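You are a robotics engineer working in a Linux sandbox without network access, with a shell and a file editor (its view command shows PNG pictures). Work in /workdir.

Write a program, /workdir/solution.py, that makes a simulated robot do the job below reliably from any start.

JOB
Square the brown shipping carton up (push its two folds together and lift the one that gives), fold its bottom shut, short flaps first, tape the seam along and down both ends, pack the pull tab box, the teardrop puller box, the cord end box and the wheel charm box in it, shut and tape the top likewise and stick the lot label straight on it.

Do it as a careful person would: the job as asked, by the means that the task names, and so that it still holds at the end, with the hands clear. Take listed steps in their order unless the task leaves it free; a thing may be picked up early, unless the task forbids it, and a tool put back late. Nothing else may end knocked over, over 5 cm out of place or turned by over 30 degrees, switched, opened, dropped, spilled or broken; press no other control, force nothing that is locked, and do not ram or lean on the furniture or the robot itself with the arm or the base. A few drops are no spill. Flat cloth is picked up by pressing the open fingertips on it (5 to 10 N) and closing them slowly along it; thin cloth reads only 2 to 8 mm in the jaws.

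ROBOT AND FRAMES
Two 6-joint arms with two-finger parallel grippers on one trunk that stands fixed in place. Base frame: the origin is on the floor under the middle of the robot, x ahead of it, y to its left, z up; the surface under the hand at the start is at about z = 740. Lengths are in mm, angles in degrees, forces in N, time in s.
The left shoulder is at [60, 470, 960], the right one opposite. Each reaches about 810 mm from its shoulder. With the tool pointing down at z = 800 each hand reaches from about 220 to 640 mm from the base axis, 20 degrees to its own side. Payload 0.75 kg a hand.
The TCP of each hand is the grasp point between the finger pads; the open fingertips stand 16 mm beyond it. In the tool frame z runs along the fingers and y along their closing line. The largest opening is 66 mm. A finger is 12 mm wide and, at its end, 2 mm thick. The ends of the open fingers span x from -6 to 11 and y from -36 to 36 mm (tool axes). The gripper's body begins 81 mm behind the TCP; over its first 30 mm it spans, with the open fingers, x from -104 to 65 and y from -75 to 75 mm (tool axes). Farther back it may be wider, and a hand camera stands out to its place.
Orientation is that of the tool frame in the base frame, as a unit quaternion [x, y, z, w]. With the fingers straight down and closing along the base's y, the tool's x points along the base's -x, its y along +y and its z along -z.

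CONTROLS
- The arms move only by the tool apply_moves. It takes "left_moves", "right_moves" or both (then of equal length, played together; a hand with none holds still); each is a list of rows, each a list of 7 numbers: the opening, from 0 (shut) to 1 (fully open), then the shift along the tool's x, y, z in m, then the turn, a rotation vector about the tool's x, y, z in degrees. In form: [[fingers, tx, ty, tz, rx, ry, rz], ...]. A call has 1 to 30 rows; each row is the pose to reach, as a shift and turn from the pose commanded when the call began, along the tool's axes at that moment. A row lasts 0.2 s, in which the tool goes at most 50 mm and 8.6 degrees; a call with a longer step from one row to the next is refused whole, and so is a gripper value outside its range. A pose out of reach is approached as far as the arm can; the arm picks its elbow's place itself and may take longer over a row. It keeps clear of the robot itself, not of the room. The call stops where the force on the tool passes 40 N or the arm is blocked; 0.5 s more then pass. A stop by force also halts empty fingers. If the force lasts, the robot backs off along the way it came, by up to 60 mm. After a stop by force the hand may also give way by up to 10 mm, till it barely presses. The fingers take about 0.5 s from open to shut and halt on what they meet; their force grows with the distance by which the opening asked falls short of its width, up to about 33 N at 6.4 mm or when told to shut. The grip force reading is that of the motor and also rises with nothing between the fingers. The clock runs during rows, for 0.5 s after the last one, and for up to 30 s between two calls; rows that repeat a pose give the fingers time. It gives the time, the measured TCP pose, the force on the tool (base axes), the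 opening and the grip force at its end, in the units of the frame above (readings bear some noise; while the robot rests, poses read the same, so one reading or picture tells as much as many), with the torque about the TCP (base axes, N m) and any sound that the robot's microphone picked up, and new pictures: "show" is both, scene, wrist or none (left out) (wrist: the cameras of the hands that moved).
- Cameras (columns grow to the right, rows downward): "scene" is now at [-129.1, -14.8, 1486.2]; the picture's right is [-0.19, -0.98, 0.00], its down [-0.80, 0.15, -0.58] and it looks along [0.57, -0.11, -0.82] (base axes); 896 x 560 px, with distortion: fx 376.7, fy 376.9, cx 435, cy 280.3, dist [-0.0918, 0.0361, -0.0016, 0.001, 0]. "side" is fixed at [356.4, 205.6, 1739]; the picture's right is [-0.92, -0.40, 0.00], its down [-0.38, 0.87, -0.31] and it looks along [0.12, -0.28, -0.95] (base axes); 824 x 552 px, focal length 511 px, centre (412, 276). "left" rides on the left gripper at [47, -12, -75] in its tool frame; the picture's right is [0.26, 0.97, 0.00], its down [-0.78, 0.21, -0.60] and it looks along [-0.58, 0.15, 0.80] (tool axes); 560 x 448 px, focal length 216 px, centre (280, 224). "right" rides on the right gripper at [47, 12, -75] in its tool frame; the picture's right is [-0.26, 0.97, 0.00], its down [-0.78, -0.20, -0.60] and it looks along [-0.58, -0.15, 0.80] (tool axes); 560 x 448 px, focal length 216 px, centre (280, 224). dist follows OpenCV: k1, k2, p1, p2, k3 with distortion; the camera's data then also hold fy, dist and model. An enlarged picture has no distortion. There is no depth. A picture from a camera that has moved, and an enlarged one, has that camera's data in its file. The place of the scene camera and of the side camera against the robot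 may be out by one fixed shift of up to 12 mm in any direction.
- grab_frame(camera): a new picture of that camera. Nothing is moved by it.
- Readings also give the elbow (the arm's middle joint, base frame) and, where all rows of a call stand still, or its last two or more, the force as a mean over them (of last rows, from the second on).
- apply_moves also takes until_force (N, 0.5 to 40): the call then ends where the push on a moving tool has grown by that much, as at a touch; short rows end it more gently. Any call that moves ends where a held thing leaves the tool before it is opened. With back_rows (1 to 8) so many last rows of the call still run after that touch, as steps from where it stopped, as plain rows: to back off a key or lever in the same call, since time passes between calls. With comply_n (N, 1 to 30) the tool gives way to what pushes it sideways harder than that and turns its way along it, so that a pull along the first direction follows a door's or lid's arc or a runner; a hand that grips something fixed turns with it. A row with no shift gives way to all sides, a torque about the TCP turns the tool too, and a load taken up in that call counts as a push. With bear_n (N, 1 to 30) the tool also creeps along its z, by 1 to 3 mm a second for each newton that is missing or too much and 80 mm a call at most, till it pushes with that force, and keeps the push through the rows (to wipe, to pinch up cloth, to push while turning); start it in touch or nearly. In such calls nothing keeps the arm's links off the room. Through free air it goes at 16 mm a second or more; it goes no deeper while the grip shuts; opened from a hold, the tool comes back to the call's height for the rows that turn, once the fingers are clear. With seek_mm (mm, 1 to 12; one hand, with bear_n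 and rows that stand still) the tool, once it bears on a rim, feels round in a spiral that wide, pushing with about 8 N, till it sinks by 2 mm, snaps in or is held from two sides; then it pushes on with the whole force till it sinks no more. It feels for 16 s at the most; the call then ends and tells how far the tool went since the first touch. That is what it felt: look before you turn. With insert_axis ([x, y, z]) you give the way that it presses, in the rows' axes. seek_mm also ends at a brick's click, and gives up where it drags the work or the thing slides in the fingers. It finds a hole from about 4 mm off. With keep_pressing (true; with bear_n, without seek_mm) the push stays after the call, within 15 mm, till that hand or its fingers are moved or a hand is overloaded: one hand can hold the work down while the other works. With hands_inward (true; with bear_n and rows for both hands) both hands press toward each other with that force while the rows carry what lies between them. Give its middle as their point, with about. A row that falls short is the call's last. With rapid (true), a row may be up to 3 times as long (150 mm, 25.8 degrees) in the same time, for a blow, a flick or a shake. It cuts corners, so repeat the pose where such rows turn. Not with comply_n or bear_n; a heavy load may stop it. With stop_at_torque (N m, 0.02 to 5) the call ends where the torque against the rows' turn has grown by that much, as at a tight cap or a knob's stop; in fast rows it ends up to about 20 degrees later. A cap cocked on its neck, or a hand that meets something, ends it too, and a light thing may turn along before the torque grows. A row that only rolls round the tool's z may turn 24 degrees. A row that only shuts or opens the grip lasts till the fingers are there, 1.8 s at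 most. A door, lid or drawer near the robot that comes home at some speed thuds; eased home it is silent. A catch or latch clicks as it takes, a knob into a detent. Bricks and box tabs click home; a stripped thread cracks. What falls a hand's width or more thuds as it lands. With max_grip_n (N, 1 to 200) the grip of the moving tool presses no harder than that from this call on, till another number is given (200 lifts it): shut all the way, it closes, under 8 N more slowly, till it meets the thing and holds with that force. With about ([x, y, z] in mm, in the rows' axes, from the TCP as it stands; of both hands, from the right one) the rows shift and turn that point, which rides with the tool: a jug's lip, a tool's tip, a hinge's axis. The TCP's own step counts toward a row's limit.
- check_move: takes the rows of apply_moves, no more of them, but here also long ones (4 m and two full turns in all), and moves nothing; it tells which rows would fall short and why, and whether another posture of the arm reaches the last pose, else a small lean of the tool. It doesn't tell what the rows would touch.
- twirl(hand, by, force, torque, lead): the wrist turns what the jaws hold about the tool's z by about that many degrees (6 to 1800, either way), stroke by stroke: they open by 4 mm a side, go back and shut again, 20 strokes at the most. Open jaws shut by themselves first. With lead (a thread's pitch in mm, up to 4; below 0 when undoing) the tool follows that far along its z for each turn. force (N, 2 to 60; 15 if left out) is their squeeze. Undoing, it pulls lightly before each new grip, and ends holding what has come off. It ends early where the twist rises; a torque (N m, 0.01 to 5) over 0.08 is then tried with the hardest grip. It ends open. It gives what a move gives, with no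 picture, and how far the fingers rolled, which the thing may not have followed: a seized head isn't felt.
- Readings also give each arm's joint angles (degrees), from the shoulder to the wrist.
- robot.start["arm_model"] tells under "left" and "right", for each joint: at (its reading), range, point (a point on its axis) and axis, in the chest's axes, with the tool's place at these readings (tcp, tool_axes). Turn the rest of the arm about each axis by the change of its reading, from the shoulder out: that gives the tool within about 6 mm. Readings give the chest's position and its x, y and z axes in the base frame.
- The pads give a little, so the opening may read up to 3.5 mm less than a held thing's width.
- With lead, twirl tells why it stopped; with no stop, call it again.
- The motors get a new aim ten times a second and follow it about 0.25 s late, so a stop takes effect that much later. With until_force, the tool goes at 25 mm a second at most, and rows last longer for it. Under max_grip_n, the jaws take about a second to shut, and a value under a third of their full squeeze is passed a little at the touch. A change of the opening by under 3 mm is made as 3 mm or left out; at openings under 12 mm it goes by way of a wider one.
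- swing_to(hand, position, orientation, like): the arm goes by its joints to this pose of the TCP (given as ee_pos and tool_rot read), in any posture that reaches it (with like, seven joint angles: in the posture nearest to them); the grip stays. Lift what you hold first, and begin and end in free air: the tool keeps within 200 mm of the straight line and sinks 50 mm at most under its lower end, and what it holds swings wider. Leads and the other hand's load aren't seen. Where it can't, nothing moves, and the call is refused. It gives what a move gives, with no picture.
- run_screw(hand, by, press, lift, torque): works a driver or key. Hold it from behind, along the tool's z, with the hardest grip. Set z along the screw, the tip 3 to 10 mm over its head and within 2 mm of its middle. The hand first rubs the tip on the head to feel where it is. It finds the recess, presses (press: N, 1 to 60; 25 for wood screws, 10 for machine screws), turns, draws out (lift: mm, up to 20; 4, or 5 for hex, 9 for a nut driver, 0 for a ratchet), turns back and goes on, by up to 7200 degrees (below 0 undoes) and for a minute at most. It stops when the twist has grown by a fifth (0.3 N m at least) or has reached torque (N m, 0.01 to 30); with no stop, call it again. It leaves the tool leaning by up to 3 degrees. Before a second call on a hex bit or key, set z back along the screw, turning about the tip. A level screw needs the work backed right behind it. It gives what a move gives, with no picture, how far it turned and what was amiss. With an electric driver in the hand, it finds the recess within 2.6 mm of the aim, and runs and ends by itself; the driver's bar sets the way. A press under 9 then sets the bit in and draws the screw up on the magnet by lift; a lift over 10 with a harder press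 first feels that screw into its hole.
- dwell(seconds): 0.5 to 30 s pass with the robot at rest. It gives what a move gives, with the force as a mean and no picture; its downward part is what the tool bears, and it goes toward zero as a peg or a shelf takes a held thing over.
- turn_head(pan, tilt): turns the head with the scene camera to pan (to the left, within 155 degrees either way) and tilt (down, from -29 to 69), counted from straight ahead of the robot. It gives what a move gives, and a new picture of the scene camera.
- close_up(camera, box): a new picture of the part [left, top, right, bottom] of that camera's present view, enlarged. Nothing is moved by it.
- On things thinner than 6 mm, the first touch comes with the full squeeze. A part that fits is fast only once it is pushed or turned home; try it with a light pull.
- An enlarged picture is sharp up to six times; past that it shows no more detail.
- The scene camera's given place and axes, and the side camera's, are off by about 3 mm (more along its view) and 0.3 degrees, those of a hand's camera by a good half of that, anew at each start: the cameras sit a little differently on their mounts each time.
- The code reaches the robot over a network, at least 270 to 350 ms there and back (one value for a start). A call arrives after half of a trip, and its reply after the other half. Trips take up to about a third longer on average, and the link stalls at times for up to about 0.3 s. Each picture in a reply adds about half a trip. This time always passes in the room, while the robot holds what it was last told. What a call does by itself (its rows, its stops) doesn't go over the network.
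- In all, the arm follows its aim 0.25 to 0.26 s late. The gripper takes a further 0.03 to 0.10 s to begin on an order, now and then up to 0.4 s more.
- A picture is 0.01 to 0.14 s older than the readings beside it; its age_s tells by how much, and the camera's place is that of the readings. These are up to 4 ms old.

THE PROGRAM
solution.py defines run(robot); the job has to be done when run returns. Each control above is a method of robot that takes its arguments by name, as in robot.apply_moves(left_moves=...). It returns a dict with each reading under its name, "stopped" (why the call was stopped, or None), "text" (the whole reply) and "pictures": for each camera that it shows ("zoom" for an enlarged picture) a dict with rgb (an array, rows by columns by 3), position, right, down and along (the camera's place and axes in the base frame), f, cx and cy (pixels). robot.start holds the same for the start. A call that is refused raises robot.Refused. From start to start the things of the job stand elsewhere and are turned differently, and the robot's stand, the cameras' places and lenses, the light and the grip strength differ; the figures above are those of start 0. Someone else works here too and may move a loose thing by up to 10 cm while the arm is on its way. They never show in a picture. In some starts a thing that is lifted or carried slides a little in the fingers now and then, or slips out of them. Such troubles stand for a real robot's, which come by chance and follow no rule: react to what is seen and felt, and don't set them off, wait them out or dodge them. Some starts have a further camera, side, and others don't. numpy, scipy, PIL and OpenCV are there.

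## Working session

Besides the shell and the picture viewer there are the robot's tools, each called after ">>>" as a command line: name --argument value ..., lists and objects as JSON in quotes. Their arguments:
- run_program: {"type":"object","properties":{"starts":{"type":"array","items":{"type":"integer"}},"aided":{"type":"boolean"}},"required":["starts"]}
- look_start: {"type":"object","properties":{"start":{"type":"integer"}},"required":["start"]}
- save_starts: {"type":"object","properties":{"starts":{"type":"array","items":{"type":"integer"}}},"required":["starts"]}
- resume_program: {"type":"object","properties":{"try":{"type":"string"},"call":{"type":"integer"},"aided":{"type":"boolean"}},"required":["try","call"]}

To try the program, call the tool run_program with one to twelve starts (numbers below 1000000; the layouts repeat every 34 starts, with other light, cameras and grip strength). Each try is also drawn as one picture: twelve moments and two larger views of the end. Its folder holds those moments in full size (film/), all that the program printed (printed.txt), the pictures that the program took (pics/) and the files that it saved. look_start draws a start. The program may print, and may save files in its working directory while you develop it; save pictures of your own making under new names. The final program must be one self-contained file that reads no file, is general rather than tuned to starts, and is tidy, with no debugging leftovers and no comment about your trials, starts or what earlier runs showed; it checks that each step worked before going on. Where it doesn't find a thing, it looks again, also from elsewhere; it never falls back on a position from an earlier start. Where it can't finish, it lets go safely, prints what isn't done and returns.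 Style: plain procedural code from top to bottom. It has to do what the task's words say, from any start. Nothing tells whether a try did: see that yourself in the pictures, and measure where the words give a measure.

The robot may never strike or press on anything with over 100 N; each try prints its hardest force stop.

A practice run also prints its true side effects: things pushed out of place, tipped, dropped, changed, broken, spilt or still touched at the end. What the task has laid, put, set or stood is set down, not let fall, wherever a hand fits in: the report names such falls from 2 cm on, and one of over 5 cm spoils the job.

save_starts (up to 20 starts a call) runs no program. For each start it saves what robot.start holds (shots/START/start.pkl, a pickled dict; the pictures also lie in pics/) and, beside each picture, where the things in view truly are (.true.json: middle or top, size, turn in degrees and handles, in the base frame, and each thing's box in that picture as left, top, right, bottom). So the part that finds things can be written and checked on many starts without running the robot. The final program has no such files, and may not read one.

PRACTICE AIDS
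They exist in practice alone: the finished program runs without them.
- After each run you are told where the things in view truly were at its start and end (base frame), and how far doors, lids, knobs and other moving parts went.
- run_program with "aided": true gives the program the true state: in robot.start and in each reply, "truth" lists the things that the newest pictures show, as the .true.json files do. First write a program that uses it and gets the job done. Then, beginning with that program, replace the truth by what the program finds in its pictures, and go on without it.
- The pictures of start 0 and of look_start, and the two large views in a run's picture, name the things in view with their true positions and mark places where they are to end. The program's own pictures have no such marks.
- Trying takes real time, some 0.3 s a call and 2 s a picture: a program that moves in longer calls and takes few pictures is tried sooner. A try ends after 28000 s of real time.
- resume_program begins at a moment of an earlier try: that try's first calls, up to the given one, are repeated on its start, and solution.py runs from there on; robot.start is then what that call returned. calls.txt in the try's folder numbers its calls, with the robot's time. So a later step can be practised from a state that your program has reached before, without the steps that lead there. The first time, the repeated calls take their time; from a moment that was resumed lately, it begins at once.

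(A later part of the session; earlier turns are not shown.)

```bash
cd /workdir && cat dev/prep.py
```

```text
# ---------------------------------------------------------------- making room

PLATE_FRONT, PLATE_TOP = 185, 846
HAND_BODY = np.vstack([block((-22, 30), (-75, 75), (-108, -81)), block([65], (-24, 24), (-95, -73)), block([-104], (-22, 22), (-140, -100))])
OPEN_FINGERS = np.vstack([block((-3 - .33 * d, 8 + .27 * d), (-35 - .35 * d, 35 + .35 * d), [16 - d]) for d in range(0, 80, 10)])
LIP_PLACES, HOOK_X, SQUARE = (0, 25, 50), -35, 85.5


def outline(pose, xs, ys):
    """A rectangle on the table, by its corners in order."""
    return at(pose, [(xs[0], ys[0], 0), (xs[1], ys[0], 0), (xs[1], ys[1], 0), (xs[0], ys[1], 0)])[:, :2]


def apart(a, b):
    """The gap between two such rectangles; below zero they overlap."""
    gaps_found = []
    for one, other in ((a, b), (b, a)):
        normal = (np.roll(one, -1, 0) - one)[:, ::-1] * [1, -1]
        normal /= np.linalg.norm(normal, axis=1, keepdims=True)
        gaps_found.append(((other @ normal.T).min(0) - (one * normal).sum(1)).max())
    return max(gaps_found)


def feeder_outline():
    return outline(seen['label'], (-58, 88), (-61, 61))


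def gun_outlines():
    return [outline(seen['tape gun'], *sides) for sides in (((-16, 92), (-30, 48)), ((-1, 77), (-45, 63)), ((-154, 0), (-31, -6)),
                                                           ((-35, 155), (-64, 25)))]


def hook(pose, angle, out=0):
    """Place and orientation for the right finger that holds the right fold up while the walls stand at that angle."""
    fold = vec(HOOK_X, -110 - 150 * cosd(angle) - 4 * sind(angle), 744 + 150 * sind(angle) - 4 * cosd(angle))
    under, slope = np.interp(angle, [2, 25], [4, 14]), max(angle, 54)
    return (at(pose, fold + under * vec(0, cosd(slope), -sind(slope)) - out * vec(0, sind(slope), cosd(slope))),
            rz(pose[2]) @ rx(np.interp(angle, [60, 150], [30, 50])) @ DOWN)


def lip_hold(pose, x, y, z):
    """Place and orientation for the shut left fingers, leaning back so that the upper layer can rise past them."""
    return at(pose, [x, y, z]), rz(pose[2]) @ ry(-48) @ rx(-10) @ rz(-79) @ DOWN


def far_things():
    """Points of whatever stands behind the flat carton, told by its sharp edges."""
    x, y = seen['label'][:2]
    view = look('scene', block((x, x + 200), (y - 550, y), [TABLE]), 0)
    dy, dx = np.gradient(overhead(view, cv2.GaussianBlur(np.log(view['light']), (0, 0), 1.5), (x + 230, y - 320, 0), TABLE, 220, 2), 2)
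    points = np.argwhere(np.hypot(dx, dy)[:, :90] > .025)[::5, ::-1] * 2.0 + [x + 10, y - 540]
    known = [outline(seen['flat carton'], (-140, 145), (-280, 130)), outline(seen['tape gun'], (-160, 240), (-140, 80))]
    return vec([(x + 200, y)] + [p for p in points if all(cv2.pointPolygonTest(k.astype(np.float32), tuple(p), False) < 0 for k in known)])


def room_round(pose, ys):
    """The gap between the carton, reaching that far to its right and left, and the other things."""
    beyond = (site['behind'] - pose[:2]) @ rz(pose[2])[:2, :2]
    return min(np.maximum(beyond[:, 0] - 122, beyond[:, 1] - ys[1] - 30).min(),
               *[apart(outline(pose, (-122, 122), ys), thing) for thing in site['things']])


def lip_room(pose, y):
    return min(hand_room(*lip_hold(pose, -129, y, 742)), hand_room(*lip_hold(pose, -112, y, 739)))


def squaring_room(pose):
    """The least room, in mm, that the arms, the table and the other things leave for squaring the carton at a pose."""
    return min(max(lip_room(pose, y) - y / 5 for y in LIP_PLACES), room_round(pose, (-262, 198)),
               555 - np.linalg.norm(at(pose, [HOOK_X, -170, 1000]) - arm['right']['shoulder']),
               at(pose, [(-125, -265, 0), (HOOK_X - 30, -373, 0)])[:, 0].min() - PLATE_FRONT,
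               at(pose, [(-140, 50, 0), (-125, 0, 0), (HOOK_X - 10, -275, 0)])[:, 0].min() - site['front'],
               *[apart(outline(pose, (HOOK_X - 25, HOOK_X + 25), (-360, -260)), thing) for thing in site['things']])


def squaring_pose():
    """A pose with room for squaring, near to where the flat carton lies."""
    def merit(pose):
        return min(squaring_room(pose), 15) - np.linalg.norm((pose - seen['flat carton']) * [1, 1, 3]) / 30

    best = max([seen['flat carton'], *block(range(400, 540, 20), range(-280, 0, 20), range(-36, 10, 9))], key=merit)
    for step in (10, 5):
        best = max(best + block(*[(-step, 0, step)] * 3) * [1, 1, .45], key=merit)
    return best


def drag_flat_carton(goal):
    """Slides the flat carton to the goal under the right fingertips, which twist the farther the more they slip on it."""
    def press(place, z, push=(0, 0, 0)):
        return to(at(place, [0, -120, z]), rz(between(pose[2], place[2], twist)) @ DOWN, 1, push)

    def fits(pose, slack):
        return squaring_room(pose) > min(squaring_room(goal), 12) - slack

    def path(detour):
        middle = (pose + goal) / 2 + detour * [1, 1, (goal - pose)[2] / 100]
        return [between(a, b, f) for a, b in ((pose, middle), (middle, goal)) for f in (1 / 3, 2 / 3, 1)]

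    arm['right']['contact'] = TIP
    pose, twist = find('flat carton'), 1
    for _ in range(10):
        if fits(pose, 5):
            return
        way = path(max(block(*[range(-60, 61, 30)] * 3), key=lambda detour: sum(
            min(room_round(p, (-260, 110)), 6) for p in path(detour)) - np.linalg.norm(detour) / 20))
        go('right', via('right', *press(pose, 860)[:3]))
        if moved(pose, find('flat carton')) > 6:
            pose = seen['flat carton']
            continue
        go('right', press(pose, 765), step=25)
        go('right', [press(pose, 749), press(pose, 749, -5 * UP), to()], step=5)
        pulls = [3 * unit(at(b, [0, -120, 0]) - at(a, [0, -120, 0]) + UP) - 5 * UP for a, b in zip([pose] + way, way)]
        go('right', [press(p, 749, pull) for p, pull in zip(way, pulls)] + [to(), to(), to(push=-2 * UP)], step=8, turn=2.5)
        go('right', [press(goal, 753), press(goal, 765), press(goal, 900)], step=25)
        seen['flat carton'] = goal
        flat_report('dragged', goal)
        was, pose = pose, find('flat carton')
        turned = (pose[2] - was[2]) / (goal[2] - was[2]) if abs(goal[2] - was[2]) > 5 else 1
        twist = np.clip(twist / np.clip(turned, .4, 1.5), 1, 1.7)
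    require(fits(pose, 15), 'the flat carton could not be slid to a free place')


def survey():
    """Finds the things, moves the gun aside, and chooses where on the table to work."""
    site['front'], site['left'] = table_edges()
    for name in ('label', *BOXES):
        find(name)
    site['gun'] = find('tape gun')
    if site['gun'][1] > -505:
        attempt(move_gun, vec(site['gun'][0], -535, site['gun'][2]))
    site.update(things=gun_outlines() + [feeder_outline()], behind=far_things(),
                hand=np.vstack([HAND_BODY, body_as_read(*lip_hold(vec(430, -130, -20), -120, 25, 745))]))
    site['squaring'], ahead = squaring_pose(), np.clip(site['front'] - 305, 0, 20)
    site.update(standing=vec(385 + ahead, -45, 0), taping=vec(378 + ahead, -94 + ahead / 2, 21),
                packing=vec(min(375 + ahead, seen['label'][0] - 192), 50, -2),
                work=[outline((0, 0, 0), (0, 900), (-400, 150)), outline((0, 0, 0), (0, 500), (-400, 228)),
                      outline(site['squaring'], (-130, 130), (0, 200))])
    note('site', site['squaring'], seen['flat carton'], site['front'], site['left'])


# ---------------------------------------------------------------- boxes

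HEMMED_IN = 500


def box_outline(pose):
    return outline(pose, (-45, 45), (-26, 26))


def box_grip(pose, floor, lean, low, tilt=0):
    """Place and orientation of fingertips that hold a box that low, leaning along it, with the box rocked on an edge by tilt."""
    edge = 26 * np.sign(tilt)
    return (at(pose, vec(0, -edge, floor) + rx(tilt) @ [15 - (lean - 20) * .8, edge, low]),
            rz(pose[2]) @ rx(tilt) @ ry(-lean) @ DOWN)


def body_as_read(p, R):
    """The left hand's body about a pose as the robot itself reckons it, which keeps that off its base plate."""
    a = arm['left']
    q = posture('left', p, R)
    (p0, R0, _, _), (p1, R1, _, _) = forward('left', q), forward('left', q - a['offset'])
    return (HAND_BODY @ R1.T + p1 - p0 - a['shift']) @ R0


def hand_room(p, R):
    """The room, in mm, that a pose of the left fingertips leaves to the base plate and to the end of the arm's easy reach."""
    body = (site['hand'] - TIP) @ R.T + p
    return min(np.maximum(body[:, 0] - PLATE_FRONT, body[:, 2] - PLATE_TOP).min(),
               570 - np.linalg.norm(p - 216 * R[:, 2] - arm['left']['shoulder']))


def strain(p, R):
    """How awkward a pose of the left fingertips is for the arm; under 100 it is easy."""
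    cramped = 8 * max(0, 10 - hand_room(p, R))
    if cramped > 300:
        return 1000
    p = p - R @ TIP
    q, miss = inverse('left', p, R, posture('left', p, R))
    return (cramped + 50 * miss + abs(q[5]) / 2 + abs(q[3]) / 4 + 5 * max(0, 30 - q[4])
            + 10 * max(0, abs(q[3]) - 150, abs(q[5]) - 150))


def finger_room(name, p, R, out):
    """The gap that the open fingers leave to the other boxes and the feeder on their way to a grip, which ends against out."""
    way = [p, p + 18 * out] + [p + between(36 * out, -85 * R[:, 2], f) for f in (0, .25, .5, .75)]
    points = np.vstack([(OPEN_FINGERS - TIP) @ R.T + place for place in way])
    solids = [(seen[other], (45, 26, TABLE + BOX_HEIGHT)) for other in BOXES if other != name and other in seen]
    solids += [(seen['label'], (58, 39, LABEL_LEVEL + 2)), (shifted(seen['label'], 24, 0), (64, 61, LABEL_LEVEL + 2))]
    return min((np.abs((points - at(pose, [0, 0, 0])) @ rz(pose[2])) - reach).max(1).min() for pose, reach in solids)


def grip_place(pose, lean, low, tilt):
    """Place and orientation of the fingertips for picking a box off the table, and the direction that they come from."""
    p, R = box_grip(pose, TABLE, lean, low, tilt)
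    return p + .45 * tilt * rz(pose[2])[:, 1], R, rz(pose[2]) @ rx(tilt) @ UP


def easiest_grip(name, pose, low, leans=(20,), tilts=(0,)):
    """How awkward the best grip on a box is, and that grip: the box's pose (maybe turned by half), lean and tilt."""
    grips = []
    for way in (pose, pose + [0, 0, 180]):
        for lean, tilt, _ in block(leans, tilts, [0]):
            room = min(finger_room(name, *grip_place(way, lean, low, tilt)), apart(box_outline(pose), feeder_outline()) + 3)
            cost = 2 * HEMMED_IN if room < -1 else strain(*box_grip(way, TABLE + 10, lean, 10, tilt)) + HEMMED_IN * (room < 2)
            grips.append((cost + 12 * max(0, 7 - room) + lean - 20 + 2.5 * abs(tilt), way, lean, tilt))
    return min(grips, key=lambda grip: grip[0])


def take_box(name, low, height, leans=(20,), tilts=(0,)):
    """Picks a box up by its long sides and lifts it by that height."""
    a = arm['left']
    a['contact'] = TIP
    grip = []

    def place_over(pose):
        cost, *grip[:] = easiest_grip(name, pose, low, leans, tilts)
        require(cost < 2 * HEMMED_IN, f'there is no room to grip the {name}')
        p, R = box_grip(grip[0], TABLE, grip[1], 10, grip[2])
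        return p - 85 * R[:, 2], R

    for tries_left in (2, 1, 0):
        pose = hover(name, 'left', place_over)
        was, lean, tilt = grip
        box_report('hover', name, was, pose)
        pose = vec(*pose[:2], was[2] + upper_side(pose[2] - was[2]))
        p, R, out = grip_place(pose, lean, low, tilt)
        go('left', to(p + (46 - low) * out, R))
        settle('left')
        now = glance(name, 'left', pose)
        note('last look', name[:5], None if now is None else moved(pose, now))
        if not DRY and not BOXES[name]: keepview(f"last{int(latest['time'])}", dict(look('left', square(pose, 65), 10), truth=dict(pose=pose)))
        if not tries_left or now is not None and moved(pose, now) < 6:
            break
        go('left', to(p - 85 * R[:, 2]))
    go('left', [to(p)] + SHUT_JAWS + [to(), to()], step=10, max_grip_n=14)
    if not 46 < a['width'] < 56 + abs(tilt) / 4:
        raise Trouble(f'the {name} was not gripped')
    a['holds'] = name
    go('left', [to(p + 15 * UP), to(p + height * UP)], step=20)
    box_report('lifted', name)


def put_box(pose, floor, clear, lean, low, tilt=0):
    """Sets the held box down there, from that height; tilted, it lands on one edge and rocks flat."""
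    p, R = box_grip(pose, floor, lean, low, tilt)
    above, out = vec(p[0], p[1], clear), rz(pose[2]) @ rx(tilt) @ UP
    go('left', via('left', above, R))
    settle('left')
    box_report('above', arm['left']['holds'])
    go('left', [to(p + 18 * UP)], step=15)
    go('left', [to(p + UP), to()], step=5)
    arm['left']['holds'] = None
    go('left', [to(p + 2 * UP, g=.92), to(), to(), to(p + 25 * out), to(above + 9 * (out - UP))], step=20)
    go('left', to(g=1), max_grip_n=200)


def parking_room(pose, zones):
    return min(apart(box_outline(pose), zone) for zone in zones)


def neighbours(name):
    return [box_outline(seen[other]) for other in BOXES if other != name and other in seen] + [feeder_outline()]


def slide_box(name):
    """Slides a box that the open fingers can't get round to a freer place, under the shut fingertips."""
    def press(pose, z):
        outward = unit(np.r_[pose[:2] - arm['left']['shoulder'][:2], 0])
        return vec(*pose[:2], TABLE + BOX_HEIGHT + z), leaning(outward, 22, np.cross(UP, outward))

    def merit(place):
        passing = min(parking_room(between(pose, place, f), others) for f in (.2, .4, .6, .8, 1))
        on_table = min(place[0] - max(site['front'] + 30, 280), site['left'] - 40 - place[1])
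        fingers = max(finger_room(name, *grip_place(place + [0, 0, turn], 20, 10, 0)) for turn in (0, 180))
        return (min(parking_room(place, neighbours(name)), 35) + 2 * min(fingers, 10) + min(on_table, 0) - moved(pose, place) / 8
                - 100 * (passing < min(parking_room(pose, others), 5) - 1))

    arm['left']['contact'] = TIP
    pose = hover(name, 'left', lambda pose: (press(pose, 75)[0] - 20 * press(pose, 0)[1][:, 2], press(pose, 0)[1]))
    others = neighbours(name) + [outline(carton['pose'], (-80, 80), (-116, 116)) if carton else outline(seen['flat carton'], (-121, 121), (-261, 111))]
    place = max(pose + block(range(-70, 71, 10), range(-70, 71, 10), [0]), key=merit)
    pull = 2 * unit(np.r_[(place - pose)[:2], 1]) - 4 * UP
    go('left', [to(*press(pose, 55), 0), to(), to(), to(*press(pose, 12))], step=15)
    settle('left')
    go('left', [to(*press(pose, 0)), to(push=-4 * UP), to(), to(press(place, 0)[0], push=pull), to(), to(push=SLACK), to(press(place, 15)[0])], step=5)
    go('left', to(press(place, 90)[0]))
    seen[name] = place
    box_report('slid', name, place)


def park_box(name):
    """Sees to it that a box stands on the left, clear of the work and easy to grip."""
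    pose, leans, tilts = find(name), (20, 35), (0, -10, 10, -20, 20)
    if parking_room(pose, site['work']) > 0 and easiest_grip(name, pose, 20)[0] < 170:
        return
    if easiest_grip(name, pose, 10, leans, tilts)[0] >= HEMMED_IN:
        slide_box(name)
        pose = find(name)
    lean = easiest_grip(name, pose, 10, leans, tilts)[2]
    for place in sorted(block(range(290, 620, 6), range(200, 480, 10), [90]), key=lambda place: place[0] + abs(place[1] - 290) / 3):
        corners = box_outline(place)
        if (corners[:, 0].min() > site['front'] + 5 and corners[:, 1].max() < site['left'] - 5 and parking_room(place, site['work']) > 5
                and parking_room(place, neighbours(name)) > 28 and easiest_grip(name, place, 10, [lean])[0] < 150):
            break
    else:
        raise Trouble(f'there is no place for the {name}')
    passing = min(apart(outline(between(pose, place, f), (-50, 50), (-50, 50)), feeder_outline()) for f in (0, .2, .4, .6, .8))
    height = 62 if passing > 15 else 98
    take_box(name, 10, height, [lean], tilts)
    put_box(easiest_grip(name, place, 10, [lean])[1], TABLE, TABLE + 12 + height, lean, 10)
    seen[name] = place
    box_report('parked', name, place)
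    go('left', to(vec(*aim('left')[:2], 860)))
    require(parking_room(find(name, 'left'), site['work']) > -5, f'the {name} is still in the way')


def park_boxes():
    """Parks the boxes, the freest and farthest left first."""
    waiting = list(BOXES)
    while waiting:
        name = max(waiting, key=lambda name: min(finger_room(name, *grip_place(seen[name], 20, 10, 0)), 8) + seen[name][1] / 100)
        attempt(park_box, name)
        waiting.remove(name)
    rest('left')


# ---------------------------------------------------------------- squaring

def tube(shape):
    """The opened carton on its side: shape is its pose and the angle of its end walls."""
    base = block((-120, 120), np.array([-1, 1]) * (111 + 3 * sind(shape[3])), [741])
    return [at(shape, np.vstack([base, base + [0, -150 * cosd(shape[3]), 4 + 152 * sind(shape[3])]]))]


def follow_tube():
    """Looks again at the lying carton, flat or opened, and gives its pose."""
    if seen['tube'][3] > 10:
        seen['tube'] = see_carton(tube, [15, 15, 8, 15], seen['tube'])
    else:
        pose = glance('flat carton', 'scene', seen['tube'][:3])
        require(pose is not None, 'the flat carton is not where it was')
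        seen['tube'] = np.r_[pose, 2]
    return seen['tube'][:3]


def hold_lip(pose, y):
    """Presses the left fingers on the narrow lip by which the carton's lower layer stands out."""
    go('left', to(*lip_hold(pose, -129, y + 15, 762)), step=20)
    go('left', to(*lip_hold(pose, -129, y + 15, 750)), step=5)
    require(feel({'left': -UP}, hold=2), 'the table was not felt')
    table, lift, ahead = point('left')[2], 6.5, rz(pose[2])[:, 0]
    for _ in range(4):
        go('left', [to(*lip_hold(pose, -129, y + 15, table + lift + 9), push=SLACK), to(), to(g=0), to(), to(*lip_hold(pose, -128, y, table + lift)), to()], step=5)
        settle('left')
        go('left', [to(*lip_hold(pose, -116, y, table + lift)), to(*lip_hold(pose, -113, y, table + lift - 3))], step=3)
        note('lip in', y, point('left')[2] - table)
        feel({'left': unit(.35 * ahead - UP)}, hold=5)
        height = point('left')[2] - table
        note('lip', table, lift, height)
        if 2 < height < 6:
            go('left', [to(push=2 * ahead - 10 * UP), to()])
            if lag('left')[2] < 3:
                return
        lift += -2 if height > 6 else 1
        leave_lip(ahead)
        pose = follow_tube()
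    raise Trouble('the lip of the carton was not felt')


def leave_lip(ahead):
    """Rolls the left fingertips, which frees them where they have dug into the card, and takes them off it."""
    lip, R = point('left'), arm['left']['R']
    for roll in (40, 60, -40):
        go('left', [to(lip, push=-2 * UP), to(R=R @ rz(roll)), to(), to(push=SLACK), to(lip + 13 * UP), to(lip + 22 * UP - 10 * ahead), to()], step=5)
        note('off lip', lag('left'))
        if np.linalg.norm(lag('left')) < 5.5:
            return
    raise Trouble('the carton clings to the left fingers')


def hold_flap(pose, y):
    """Presses the left fingers on the lower flap, which the opened carton has laid bare."""
    go('left', [to(*lip_hold(pose, -130, y, 764)), to(*lip_hold(pose, -115, y, 757))], step=15)
    settle('left')
    require(feel({'left': -UP}, hold=5), "the carton's flap was not felt")
    go('left', [to(push=-9 * UP), to()])


def leave_tube(pose, y, low):
    """Takes the left fingers off the squared carton while the right hand holds it down, as the card may cling to them."""
    ahead, across, _ = rz(pose[2]).T
    go('right', [to(aim('right') - 10 * across + 50 * UP), to(at(pose, [HOOK_X, -10, 918]) + low)])
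    go('right', [to(at(pose, [HOOK_X, -10, 897]) + low), to(push=-4.5 * UP), to()], step=5)
    flat_report('held')
    leave_lip(ahead)
    go('left', to(*lip_hold(pose, -150, y + 60, 900)), step=20)
    flat_report('off')
    go('right', [to(push=SLACK), to(aim('right') + 30 * UP), to(at(pose, [HOOK_X, -225, 975]))], step=20)
    rest('left')
    flat_report('left')
    follow_tube()
    require(seen['tube'][3] > SQUARE - 4, 'the carton fell back')


def square_carton():
    """Holds the left fold's side down, pushes the right fold toward it and lifts that until the carton stays square."""
    if 'tube' in seen:
        rest(*HANDS)
        seen['tube'] = see_carton(tube, [30, 30, 15, 15], *[np.r_[seen['tube'][:3], angle] for angle in (3, 30, 55, 80)])
        seen['flat carton'] = seen['tube'][:3]
        if seen['tube'][3] > SQUARE:
            return
    if 'tube' not in seen or seen['tube'][3] <= 10:
        drag_flat_carton(site['squaring'])
        seen['tube'] = np.r_[seen['flat carton'], 2]
    arm['left']['contact'], arm['right']['contact'] = vec(6, 2, 16), vec(2.5, -33, 16)
    pose, angle = seen['tube'][:3], seen['tube'][3]
    y = max(LIP_PLACES, key=lambda y: min(lip_room(pose, y), 18) - y / 8)
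    fold, R = hook(pose, angle)
    beside = -22 * rz(pose[2])[:, 1]
    move(via('left', *lip_hold(pose, -135, y + 40, 850), 0), via('right', fold + beside + 105 * UP, R, 1))
    require(moved(pose, follow_tube()) < (15 if angle > 10 else 6), 'the carton was moved')
    (hold_lip if angle < 25 else hold_flap)(pose, y)
    pose, low, seat = follow_tube() if angle <= 10 else pose, 0, point('left')[2]
    ahead, across, _ = rz(pose[2]).T

    def sweep(start, end, push):
        angles = np.linspace(start, end, int(abs(end - start) / 5.5) + 2)
        go('right', [to(hook(pose, a)[0] + low, hook(pose, a)[1], push=push * across) for a in angles], step=10)

    was_flat = angle <= 10
    if not was_flat:
        go('right', to(hook(pose, angle)[0] + beside), step=15)
    else:
        go('right', [to(at(pose, [HOOK_X, -272, 765]))], step=20)
        go('right', [to(at(pose, [HOOK_X, -272, 750]))], step=5)
        feel({'right': -UP}, hold=2)
        low, angle = (point('right')[2] - TABLE) * UP, 45
        go('right', to(hook(pose, 2, -1)[0] + low, push=1.5 * across), step=3)
        sweep(5, 40, 1)
        flat_report('40')
        seen['tube'][3] = 40
        follow_tube()
        if seen['tube'][3] < 28:
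            sweep(35, 5, 0)
            raise Trouble('the carton did not open')
    for fold_count in range(1, 6):
        sweep(angle, 110, 1)
        note('seat', point('left')[2] - seat)
        if point('left')[2] > seat - 2:
            go('right', [to(hook(pose, a)[0] + low, hook(pose, a)[1], push=1.5 * across - down * UP)
                         for a, down in ((116, 1), (122, 2), (128, 4), (134, 7))] + [to()] * 10, step=10)
            flat_report('top')
            sweep(130, 110, 0)
        sweep(105, 70, 0)
        flat_report('rest')
        seen['tube'][3], angle = 86, 70
        pose = follow_tube()
        note('seat', point('left')[2] - seat)
        require(seen['tube'][3] < 100, 'the carton caught on the hand')
        held = point('left')[2] > seat - 2
        if seen['tube'][3] > SQUARE and not (was_flat and held and fold_count == 1):
            break
        require(held, 'the left fingers slipped off the carton')
    else:
        raise Trouble('the carton does not stay square')
    leave_tube(pose, y, low)


def stand_carton_up(goal):
    """Pinches the upper flap of the carton's bottom and stands the carton on its head at the goal."""
    def pinch(Q, middle, bend=0, back=0):
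        R = ry(bend) @ axes([cosd(30), sind(30), 0], -UP)
        return middle + Q @ ([-46, 0, 76.5] + ry(bend) @ [-62, 0, 0] - back * R[:, 2]), Q @ R

    a = arm['right']
    a['contact'] = PAD
    shape = seen['tube'] = see_carton(tube, [40, 40, 20, 5], seen['tube'])
    lying, middle = rz(shape[2]), at(shape, [0, -75 * cosd(shape[3]), 818])
    p, R = pinch(lying, middle, 15, 45)
    go('right', via('right', p + 60 * UP, R, .8) + [to(p - 4 * UP)])
    tops = [shifted(s, 0, -150 * cosd(s[3])) for s in (shape, see_carton(tube, [30, 30, 15, 5], shape))]
    require(moved(*tops) < 12, 'the carton was moved')
    go('right', [to(pinch(lying, middle, 15)[0] - 8 * UP), to(g=.4), to(*pinch(lying, middle, 15), 0), to(), to(), to()], step=15)
    if a['width'] < .8:
        raise Trouble("the carton's flap was not gripped")
    a['holds'] = 'carton'
    go('right', to(*pinch(lying, middle + 25 * UP, 5)), step=10)
    upright, halfway = rz(goal[2]) @ ry(90), vec(goal[0], middle[1], 862)
    turn = rotvec(upright @ lying.T)
    go('right', [to(*pinch(rot(turn * f) @ lying, between(middle, halfway, f) + (10 + 40 * sind(162 * f)) * UP)) for f in (.25, .5, .75, 1)]
       + [to(*pinch(upright, vec(*goal[:2], 880)))], step=25, turn=5)
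    go('right', [to(*pinch(upright, vec(*goal[:2], 859))), to()], step=6)
    a['holds'] = None
    go('right', [to(g=.6), to(), to(), to(aim('right') - 55 * a['R'][:, 2])], step=15)
    stand_at(goal)
    carton.update(top=BOTTOM, bent={})
    rest('right')
    locate()
    require(moved(goal, carton['pose']) < 60, 'the carton does not stand where it should')
```

```bash
cd /workdir && sed -n 1,380p dev/steps.py
```

```text
# ---------------------------------------------------------------- folding

HALF_LENGTH = 114
FLAPS = {'left': ((-70.5, 70.5), (108, 112)), 'right': ((-70.5, 70.5), (-112, -108)),
         'near': ((-77.5, -73.5), (-107.5, 107.5)), 'far': ((73.5, 77.5), (-107.5, 107.5))}
BOTTOM, TOP = 909, 836
TIP = vec(2.5, 0, 16)
PAD = vec(2.5, 0, 6)
SLACK = np.zeros(3)
SHUT_JAWS = [to(g=0), to(), to(), to()]
carton = {}


def stand_at(pose):
    """Notes where the carton stands: s runs along its seam to the left, c across it away from the robot."""
    c, s, _ = rz(pose[2]).T
    carton.update(pose=vec(pose), centre=vec(pose[0], pose[1], 0), yaw=pose[2], s=s, c=c)
    return s, c


def standing(shape):
    """The standing carton and its upright flaps: shape is its pose and the angle by which it is out of square."""
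    top = carton['top']
    body = np.vstack([block((-77.5, 77.5), (-107.5, 107.5), (741, top - 1)), block((-70.5, 70.5), (-112, 112), (741, top - 1)),
                      block((-77.5, 77.5), (-111, 111), (top - 92, top - 4))])
    parts = [body] + [block(*FLAPS[name], (top - 4, top + 72)) for name in FLAPS if name not in carton['bent']]
    return [at(shape, part + np.outer(part[:, 0], [0, sind(shape[3]), 0])) for part in parts]


def locate():
    """Looks where the standing carton is now."""
    directions = stand_at(see_carton(standing, [40, 40, 15, 4], np.r_[carton['pose'], 0])[:3])
    return directions


def on(s, c, z):
    return carton['centre'] + s * carton['s'] + c * carton['c'] + z * UP


def leaning(toward, by, closing):
    """Tool orientation for fingers that point down and, by that angle, toward a level direction."""
    return axes(toward * sind(by) - UP * cosd(by), closing)


def short_flap_arc(end, hinge, angle, off=0):
    """The place for a fingertip that pushes a short flap (end: 1 left, -1 right) which stands at that angle."""
    r = 62 - angle / 6
    return on(end * (111 - r * sind(angle) + (7 + off) * cosd(angle)), 0, hinge + r * cosd(angle) + (7 + off) * sind(angle))


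def pinch_flap(name, pinch):
    """Pinches a flap with the right hand, trying also to either side of where it should stand. Gives its angle."""
    for angle in (carton['bent'].get(name, 0) + off for off in (0, 25, -25)):
        go('right', [to(*pinch(angle, 45), .65), to(*pinch(angle, 20)), to(*pinch(angle))] + SHUT_JAWS)
        if arm['right']['width'] > .8:
            return angle
        go('right', [to(g=.65), to(), to(*pinch(angle, 45))])
    raise Trouble(f'the {name} flap was not gripped')


def bend_right_flap(goal):
    """Bends the right flap in a pinch, which does not shear the carton, and draws the carton to the goal by it."""
    def pinch(angle, back=0):
        Q, R = rot(-carton['c'] * angle), leaning(carton['c'], 25, carton['s'])
        return on(-111, -10, carton['top'] - 6) + Q @ (67 * UP - back * R[:, 2]), Q @ R

    arm['right']['contact'] = PAD
    go('right', via('right', *pinch(0, 55), .65))
    locate()
    go('right', [to(*pinch(a)) for a in [*range(pinch_flap('right', pinch) + 8, 40, 8), 40, 32, 24]], turn=4)
    was, way, carton['bent']['right'] = carton['pose'], [], 15
    for f in (.25, .5, .75, 1):
        stand_at(between(was, goal, f))
        way.append(to(*pinch(22)))
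    go('right', way + [to(), to(g=.35), to(), to(*pinch(22, 45))], step=15, turn=4)
    check('creased')


def fold_short_flaps():
    """Creases the right flap until it stays down, and leaves the left hand holding the left one down."""
    s, c, hinge, bent = carton['s'], carton['c'], carton['top'] - 6, carton['bent']
    arm['right']['contact'] = arm['left']['contact'] = TIP
    move(via('left', on(175, 0, hinge + 70), leaning(-s, 28, c), 1), via('right', on(-150, 0, hinge + 120), leaning(s, 50, -c), 1))
    s, c = locate()
    if bent['right'] < 50:
        move([to(on(135, 0, hinge - 5)), to(on(120, 0, hinge - 5))],
             [to(short_flap_arc(-1, hinge, 10, 25)), to(short_flap_arc(-1, hinge, 18, 4))], step=20)
        pushes = [(a, 3 * cosd(a) * s) for a in (30, 45, 60, 75, 90)]
        move([to(push=-f / 2) for a, f in pushes],
             [to(short_flap_arc(-1, hinge, a), push=f - 4 * sind(a) * UP) for a, f in pushes] + [to()], step=8)
        check('pushed')
        move([to(push=SLACK), to(aim('left') + 15 * s)], [to(short_flap_arc(-1, hinge, 70, 10), push=SLACK), to(on(-100, 0, hinge + 85))])
        bent['right'] = 50
    move([to(g=0), to(short_flap_arc(1, hinge, 0, 10) + 20 * c)], [to(on(-100, 0, hinge + 85)), to(R=leaning(c, 10, s))])
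    for along in (-100, -106, -94):
        s, c = locate()
        go('right', to(on(along, 0, hinge + 60)))
        settle('right', within=2)
        go('right', [to(on(along, 0, hinge + 20)), to(on(along + 3, 0, hinge - 23)), to()], step=12)
        note('straddle', lag('right'))
        if lag('right')[2] > -14:
            break
        go('right', [to(on(along, 0, hinge + 20)), to(on(along, 0, hinge + 85))], step=20)
    else:
        raise Trouble('the right flap could not be creased')
    go('right', [to(on(-109, 0, hinge - 23), g=14 / 66), to(), to()], step=12)
    check('straddled')
    go('right', [to(g=.5), to(on(-88, 0, hinge - 20), g=.8)], step=8)
    pushes = [(a, 4 * cosd(a) * s) for a in (0, 15, 30, 45, 60, 75, 92)]
    move([to(short_flap_arc(1, hinge, a) + 20 * c, push=-f - 3 * sind(a) * UP) for a, f in pushes] + [to()],
         [to(push=f) for a, f in pushes], step=8)
    check('left pushed')
    bent['left'] = 50
    require(np.linalg.norm(lag('left')) < 20, 'the left flap did not fold')
    go('right', [to(on(-92, 0, hinge - 20), g=1, push=SLACK), to(), to(on(-92, 0, hinge + 95))], step=20)
    check('shorts')


def gapes():
    """Tells whether the hole between the short flaps shows, as it does unless the long ones lie flat."""
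    if DRY: return False
    far, near = (vec([on(s, side * c, carton['top']) for s in range(-32, -4, 3) for c in range(10, 52, 3)]) for side in (1, -1))
    view = look('scene', np.vstack([far, near]))
    dark = sample(view, view['light'], far) < .6 * np.median(sample(view, view['light'], near))
    note('gapes', 100 * np.median(sample(view, view['light'], far)) / np.median(sample(view, view['light'], near)), 100 * sample(view, hue(view, 'card'), far).mean())
    return np.mean(dark | ~sample(view, hue(view, 'card'), far)) > .4


def hold_shut():
    """Presses both long flaps flat under the left fingertips."""
    top = carton['top']
    if not arm['left']['push'].any():
        s, c = locate()
        arm['left']['contact'] = TIP
        go('left', to(vec(*aim('left')[:2], max(aim('left')[2], top + 85))))
        go('left', via('left', on(75, 0, top + 85), leaning(-s, 28, c), 1) + [to(on(75, 0, top + 28), push=-4 * UP)], step=20)
    go('left', [to(on(75, 0, top + 16), g=.7, push=-8 * UP), to(on(75, 0, top + 4), g=.5, push=-15 * UP), to()], step=5)
    check('shut')
    locate()
    require(abs(point('left')[2] - top - 2) < 11 and not gapes(), 'the flaps do not lie flat')


def fold_long_flaps():
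    """Creases the long flaps in a pinch and hands one after the other over to the left fingers, which hold them shut."""
    hinge, bent = carton['top'] - 2, carton['bent']
    arm['right']['contact'], arm['left']['contact'] = PAD, TIP

    def pinch(side, angle, back=0):
        Q, R = rot(-side * carton['s'] * angle), leaning(carton['s'], 58, side * carton['c'])
        return on(-94, side * 75.5, hinge) + Q @ (63 * UP - back * R[:, 2]), Q @ R

    def slide_off(place):
        go('right', [to(*place, .35), to(), to(place[0] - 42 * s + 8 * UP)], step=15)

    near, far = partial(pinch, -1), partial(pinch, 1)
    go('right', via('right', on(-150, -76, hinge + 125), near(0)[1], .65))
    s, c = locate()
    go('right', [to(*near(a)) for a in [*range(pinch_flap('near', near) + 8, 48, 8), 48]], turn=4)
    check('near 48')
    require(np.linalg.norm(lag('right')) < 18, 'the near flap did not fold')
    bent['near'] = 42
    off_flap = [to(on(100, 20, hinge + 28), push=SLACK), to(on(165, 0, hinge + 85))]
    go('left', off_flap if arm['left']['push'].any() else via('left', on(165, 0, hinge + 85), leaning(-s, 28, c), 0))
    go('right', [to(*near(a)) for a in (56, 64, 72, 76)], turn=4.5)
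    go('left', [to(on(80, -32, hinge + 70), leaning(-s, 28, c)), to(on(75, -32, hinge + 22), push=-2 * UP), to()], step=15)
    check('near 76')
    slide_off(near(68))
    check('near off')
    go('left', [to(on(75, -30, hinge + 6), push=-11 * UP), to(), to(push=-8 * UP)], step=5)
    check('near')
    go('right', via('right', on(-145, 60, hinge + 110), far(0)[1], .65))
    s, c = locate()
    go('right', [to(*far(a)) for a in [*range(pinch_flap('far', far) + 8, 72, 8), 72]], turn=4)
    check('far')
    bent['far'] = 42
    require(np.linalg.norm(lag('right')) < 18, 'the far flap did not fold')
    go('left', [to(on(75, -34, hinge + 22), push=SLACK), to(on(75, -38, hinge + 45)), to(on(75, -30, hinge + 68))], step=12)
    check('lifted')
    go('left', [to(on(75, -16, hinge + 68), g=1), to(), to(), to(on(75, -9, hinge + 46)), to(on(75, 0, hinge + 28), push=-4 * UP)], step=12)
    check('both')
    slide_off(far(62))
    go('right', to(aim('right') - 55 * s + 42 * UP))
    check('out')
    hold_shut()


def shut_flaps(goal):
    """Folds the flaps that are still to be folded, the short ones first."""
    if 'right' not in carton['bent']:
        bend_right_flap(goal)
    if 'near' not in carton['bent']:
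        fold_short_flaps()
    fold_long_flaps()


# ---------------------------------------------------------------- taping

GRIP_ON_GUN, ROLLER_ON_GUN = vec(-42, -18.3, 774), vec(141.5, -50.5, 769)
GUN_RIM = disc(37.5, 9, 53.5, [TABLE])
MIDDLE = vec(2.5, 0, 0)
AS_GRIPPED = vec(0, 0, 0, 0, -10, 0)
gun = {}


def in_hand(points, slip):
    """Points of the gun in the right tool's frame, when the gun has slipped by this shift and turn in the jaws."""
    return (points - GRIP_ON_GUN) @ DOWN @ rot(slip[3:]).T + MIDDLE + slip[:3]


def see_gun_in_hand():
    """Looks how the gun has slipped in the right hand, and gives the distance by which that moves its roller."""
    a = arm['right']

    def parts_at(slip):
        return [in_hand(part, slip) @ a['facing'].T + a['at'] for part in (GUN_HUB, GUN_HANDLE)]

    guesses = [AS_GRIPPED + [0, 0, 0, 0, pivot, 0] for pivot in (-8, 0, 12, 24, 36)]
    view = look('right', parts_at(np.zeros(6))[0], 90)
    view['light'][cover(view, [block((-150, -25), (27, 120), (-24, -14)) @ a['facing'].T + a['at']])] = 0
    edge = rim(view, hue(view, 'pink'), [part for guess in guesses for part in parts_at(guess)])
    if len(edge) < 60:
        return np.inf
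    found = [fit(lambda x: gaps(view, edge, parts_at(x)), guess, [6, .7, 2, 1, 20, 1]) for guess in guesses]
    gun['slip'] = max(found, key=lambda slip: (abs(slip[4]) < 50) * np.sum(np.abs(gaps(view, edge, parts_at(slip))) < 1.5))
    noteview('gun', view, hue(view, 'pink'), parts_at(gun['slip']), gun['slip'], np.mean(np.abs(gaps(view, edge, parts_at(gun['slip']))) < 1.5))
    gun_report()
    return np.linalg.norm(in_hand(ROLLER_ON_GUN, gun['slip']) - in_hand(ROLLER_ON_GUN, AS_GRIPPED))


def gun_leaning(by):
    """Tool orientation in which the gun's handle leads along the seam, raised by that angle; askew only as the arm's range needs."""
    off = carton['yaw'] - site['taping'][2]
    skew = np.clip(np.clip(off, -2.5, 2.5) - off, -3.5, 3.5)
    return rz(skew) @ axes(carton['c'], UP * cosd(by) - carton['s'] * sind(by)) @ rot(gun['slip'][3:]).T


def draw_gun_near():
    """Drags the gun by its handle to where the hand can get upright over it, if it lies farther off."""
    a = arm['right']
    pose = find('tape gun')
    handle = at(pose, GRIP_ON_GUN - [20, 0, 0])
    outward = vec(*(at(pose, GRIP_ON_GUN) - a['shoulder'])[:2], 0)
    too_far = np.linalg.norm(outward) - 520
    if too_far > 35:
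        R = rot(min(too_far / 3.5, 35) * np.cross(unit(outward), UP)) @ rz(pose[2]) @ DOWN
        near = handle - too_far * unit(outward)
        go('right', via('right', handle - 90 * R[:, 2], R, 1) + [to(handle - 40 * R[:, 2])])
        settle('right', within=2)
        go('right', [to(handle), to(g=.3), to(), to(), to(near), to(g=1), to(), to(), to(near + 70 * UP)], step=10)
        rest('right')


def grip_gun():
    """Grips the gun's handle next to the roll and gives the gun's pose."""
    a = arm['right']
    a['contact'], gun['slip'] = MIDDLE, AS_GRIPPED.copy()
    draw_gun_near()
    pose = hover('tape gun', 'right', lambda pose: (at(pose, GRIP_ON_GUN) + 70 * UP, rz(pose[2]) @ DOWN))
    grip, R = gun_raised(pose, 0)[:2]
    go('right', to(grip + 28 * UP, R))
    settle('right')
    go('right', [to(grip)] + SHUT_JAWS, step=10)
    require(18 < a['width'] < 26, 'the tape gun was not gripped')
    a.update(holds='tape gun', load=2.6, load_at=vec(-70, 25, 0))
    return pose


def gun_raised(pose, f, lift=0):
    """The way point at which the gun from that pose is rolled onto its rim, f of the way to where it can be lifted."""
    turn = rz(between(pose[2], 30, f)) @ rx(-62 * f)
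    height = TABLE + lift - ((GUN_RIM - GRIP_ON_GUN) @ turn.T)[:, 2].min()
    return to(vec(*between(at(pose, GRIP_ON_GUN)[:2], (385, -490), f), height), turn @ DOWN @ rot(gun['slip'][3:]).T)


def gun_aloft():
    return to(vec(450, -420, 1020), rz(75) @ ry(45) @ rx(-78) @ DOWN)


def gun_over(x):
    """The way point at which the hand carries the gun over the seam, clear of the carton."""
    return to(on(x, 0, carton['top'] + 222), axes(carton['c'] + .08 * UP, UP * cosd(66) - carton['s'] * sind(66)), push=SLACK)


def move_gun(place):
    """Moves the gun to that place, barely off the table, unless it lies there already."""
    if moved(find('tape gun'), place) > 25:
        pose = grip_gun()
        go('right', [gun_raised(pose, 0, 12), gun_raised(place, 0, 12)], step=15)
        put_gun_down(place)
        rest('right')
        require(moved(find('tape gun'), place) < 25, 'the tape gun is not in its place')


def take_gun():
    """Flat, the gun would pivot in the jaws; so it is rolled onto its rim before it is lifted."""
    pose = grip_gun()
    go('right', [gun_raised(pose, f) for f in np.linspace(.125, 1, 8)], step=15, turn=4)
    gun_report()
    go('right', [gun_raised(pose, 1, 60), gun_aloft()], step=20, turn=5)
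    require(see_gun_in_hand() < 35, 'the tape gun slipped in the hand')


def put_gun_down(pose):
    a = arm['right']
    a['contact'] = MIDDLE
    if aim('right')[2] > 900 or aim('right')[2] > 850 and aim('right')[1] > -370:
        x = (aim('right') - carton['centre']) @ carton['s']
        if x > -250:
            go('right', [gun_over(min(x, 200)), gun_over(-172)], step=25, turn=5)
        go('right', gun_aloft(), step=25, turn=5)
        see_gun_in_hand()
        a['contact'] = in_hand(GRIP_ON_GUN, gun['slip'])
        go('right', gun_raised(pose, 1, 60), step=25, turn=5)
    if a['R'][2, 2] > -.8:
        go('right', [gun_raised(pose, f) for f in np.linspace(1, .125, 8)], step=12, turn=4)
    go('right', [gun_raised(pose, 0), to()], step=8, turn=4)
    a.update(holds=None, load=0.0)
    go('right', [to(), to(g=.8), to(), to(), to(aim('right') + 60 * UP), to(aim('right') + 180 * UP)])
    seen['tape gun'] = pose


def pry(angle):
    """Reckons with the gun as turned by that angle between the jaws, which a push across it pries apart."""
    gun['slip'][5] = angle
    arm['right']['contact'] = in_hand(ROLLER_ON_GUN, gun['slip'])


def tape_wall(end, lean, heights):
    """Rolls along an end wall (1 left, -1 right), turning the hand toward it until the roller presses hard enough."""
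    way, stuck = -end * carton['s'], False
    for z in heights:
        for _ in range(9):
            go('right', [to(on(end * 123, 0, carton['top'] + z), gun_leaning(lean), push=5.5 * way), to()], step=5, turn=2.5)
            stuck |= heard('rip')
            require(np.linalg.norm(np.cross(lag('right'), way)) < 35, 'the tape gun was held up')
            missing = -lag('right') @ way / give('right', way) - (.3 if z == heights[0] else 1.1)
            note(f'wall{z}', '   F', 5.5 + lag('right') @ way / give('right', way), 'w', arm['right']['width'], 'pry', gun['slip'][5])
            if missing < 0 or arm['right']['width'] > 27.5 or z > -8:
                break
            require(abs(gun['slip'][5]) < 24, 'an end wall was not felt')
            pry(gun['slip'][5] + end * np.clip(4 * missing, 2, 5))
        check(f'far{z}' if end > 0 else f'near{z}')
    require(stuck, 'the tape did not stick on an end wall')


def tape_seam():
    """Rolls one strip up the right end, along the seam and down the left end, and cuts it."""
    s, c = locate()
    top = carton['top']

    def roll(x, lean, force):
        return to(on(x, 0, top + 12), gun_leaning(lean), push=force * (.12 * s - UP))

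    go('right', gun_over(-172), step=25, turn=5)
    require(see_gun_in_hand() < 45, 'the tape gun slipped in the hand')
    pry(0)
    go('right', [to(on(-152, 0, top - 25), gun_leaning(92)), to(on(-140, 0, top - 54))], step=20)
    settle('right')
    check('gun')
    move(to(push=-3 * s - 15 * UP), to(on(-126, 0, top - 50)), step=5)
    tape_wall(-1, 92, (-46, -30, -14, -2))
    pry(0)
    move(to(push=-15 * UP), [to(on(-124, 0, top + 14), gun_leaning(92), push=SLACK), to(on(-120, 0, top + 28)), to(on(-102, 0, top + 28)), to()],
         step=5, turn=3)
    require(see_gun_in_hand() < 45, 'the tape gun slipped in the hand')
    pry(0)
    go('right', [to(on(-99, 0, top + 24), gun_leaning(91)), to()], step=5, turn=3)
    check('over')
    go('right', [to(on(-96, 0, top + 12)), roll(-92, 90, 5.5), to()], step=5)
    check('edge')
    require(lag('right') @ s < 15, 'the tape gun was held up')
    go('right', roll(0, 90, 5.5), step=10)
    require(heard('rip'), 'the tape did not stick on the seam')
    away = rz(site['taping'][2]) @ unit([.78, .62, 0])
    go('left', [to(push=SLACK), to(on(85, 15, top + 30)), to(on(66, 58, top + 30), leaning(-away, 50, np.cross(away, UP)), .45),
                to(on(62, 55, top + 4)), to(push=-12 * UP)], step=15)
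    check('half')
    for x, lean, force in ((60, 62, 5), (92, 46, 4.7), (112, 44, 4.5), (124, 44, 4.5), (136, 44, 4.2)):
```

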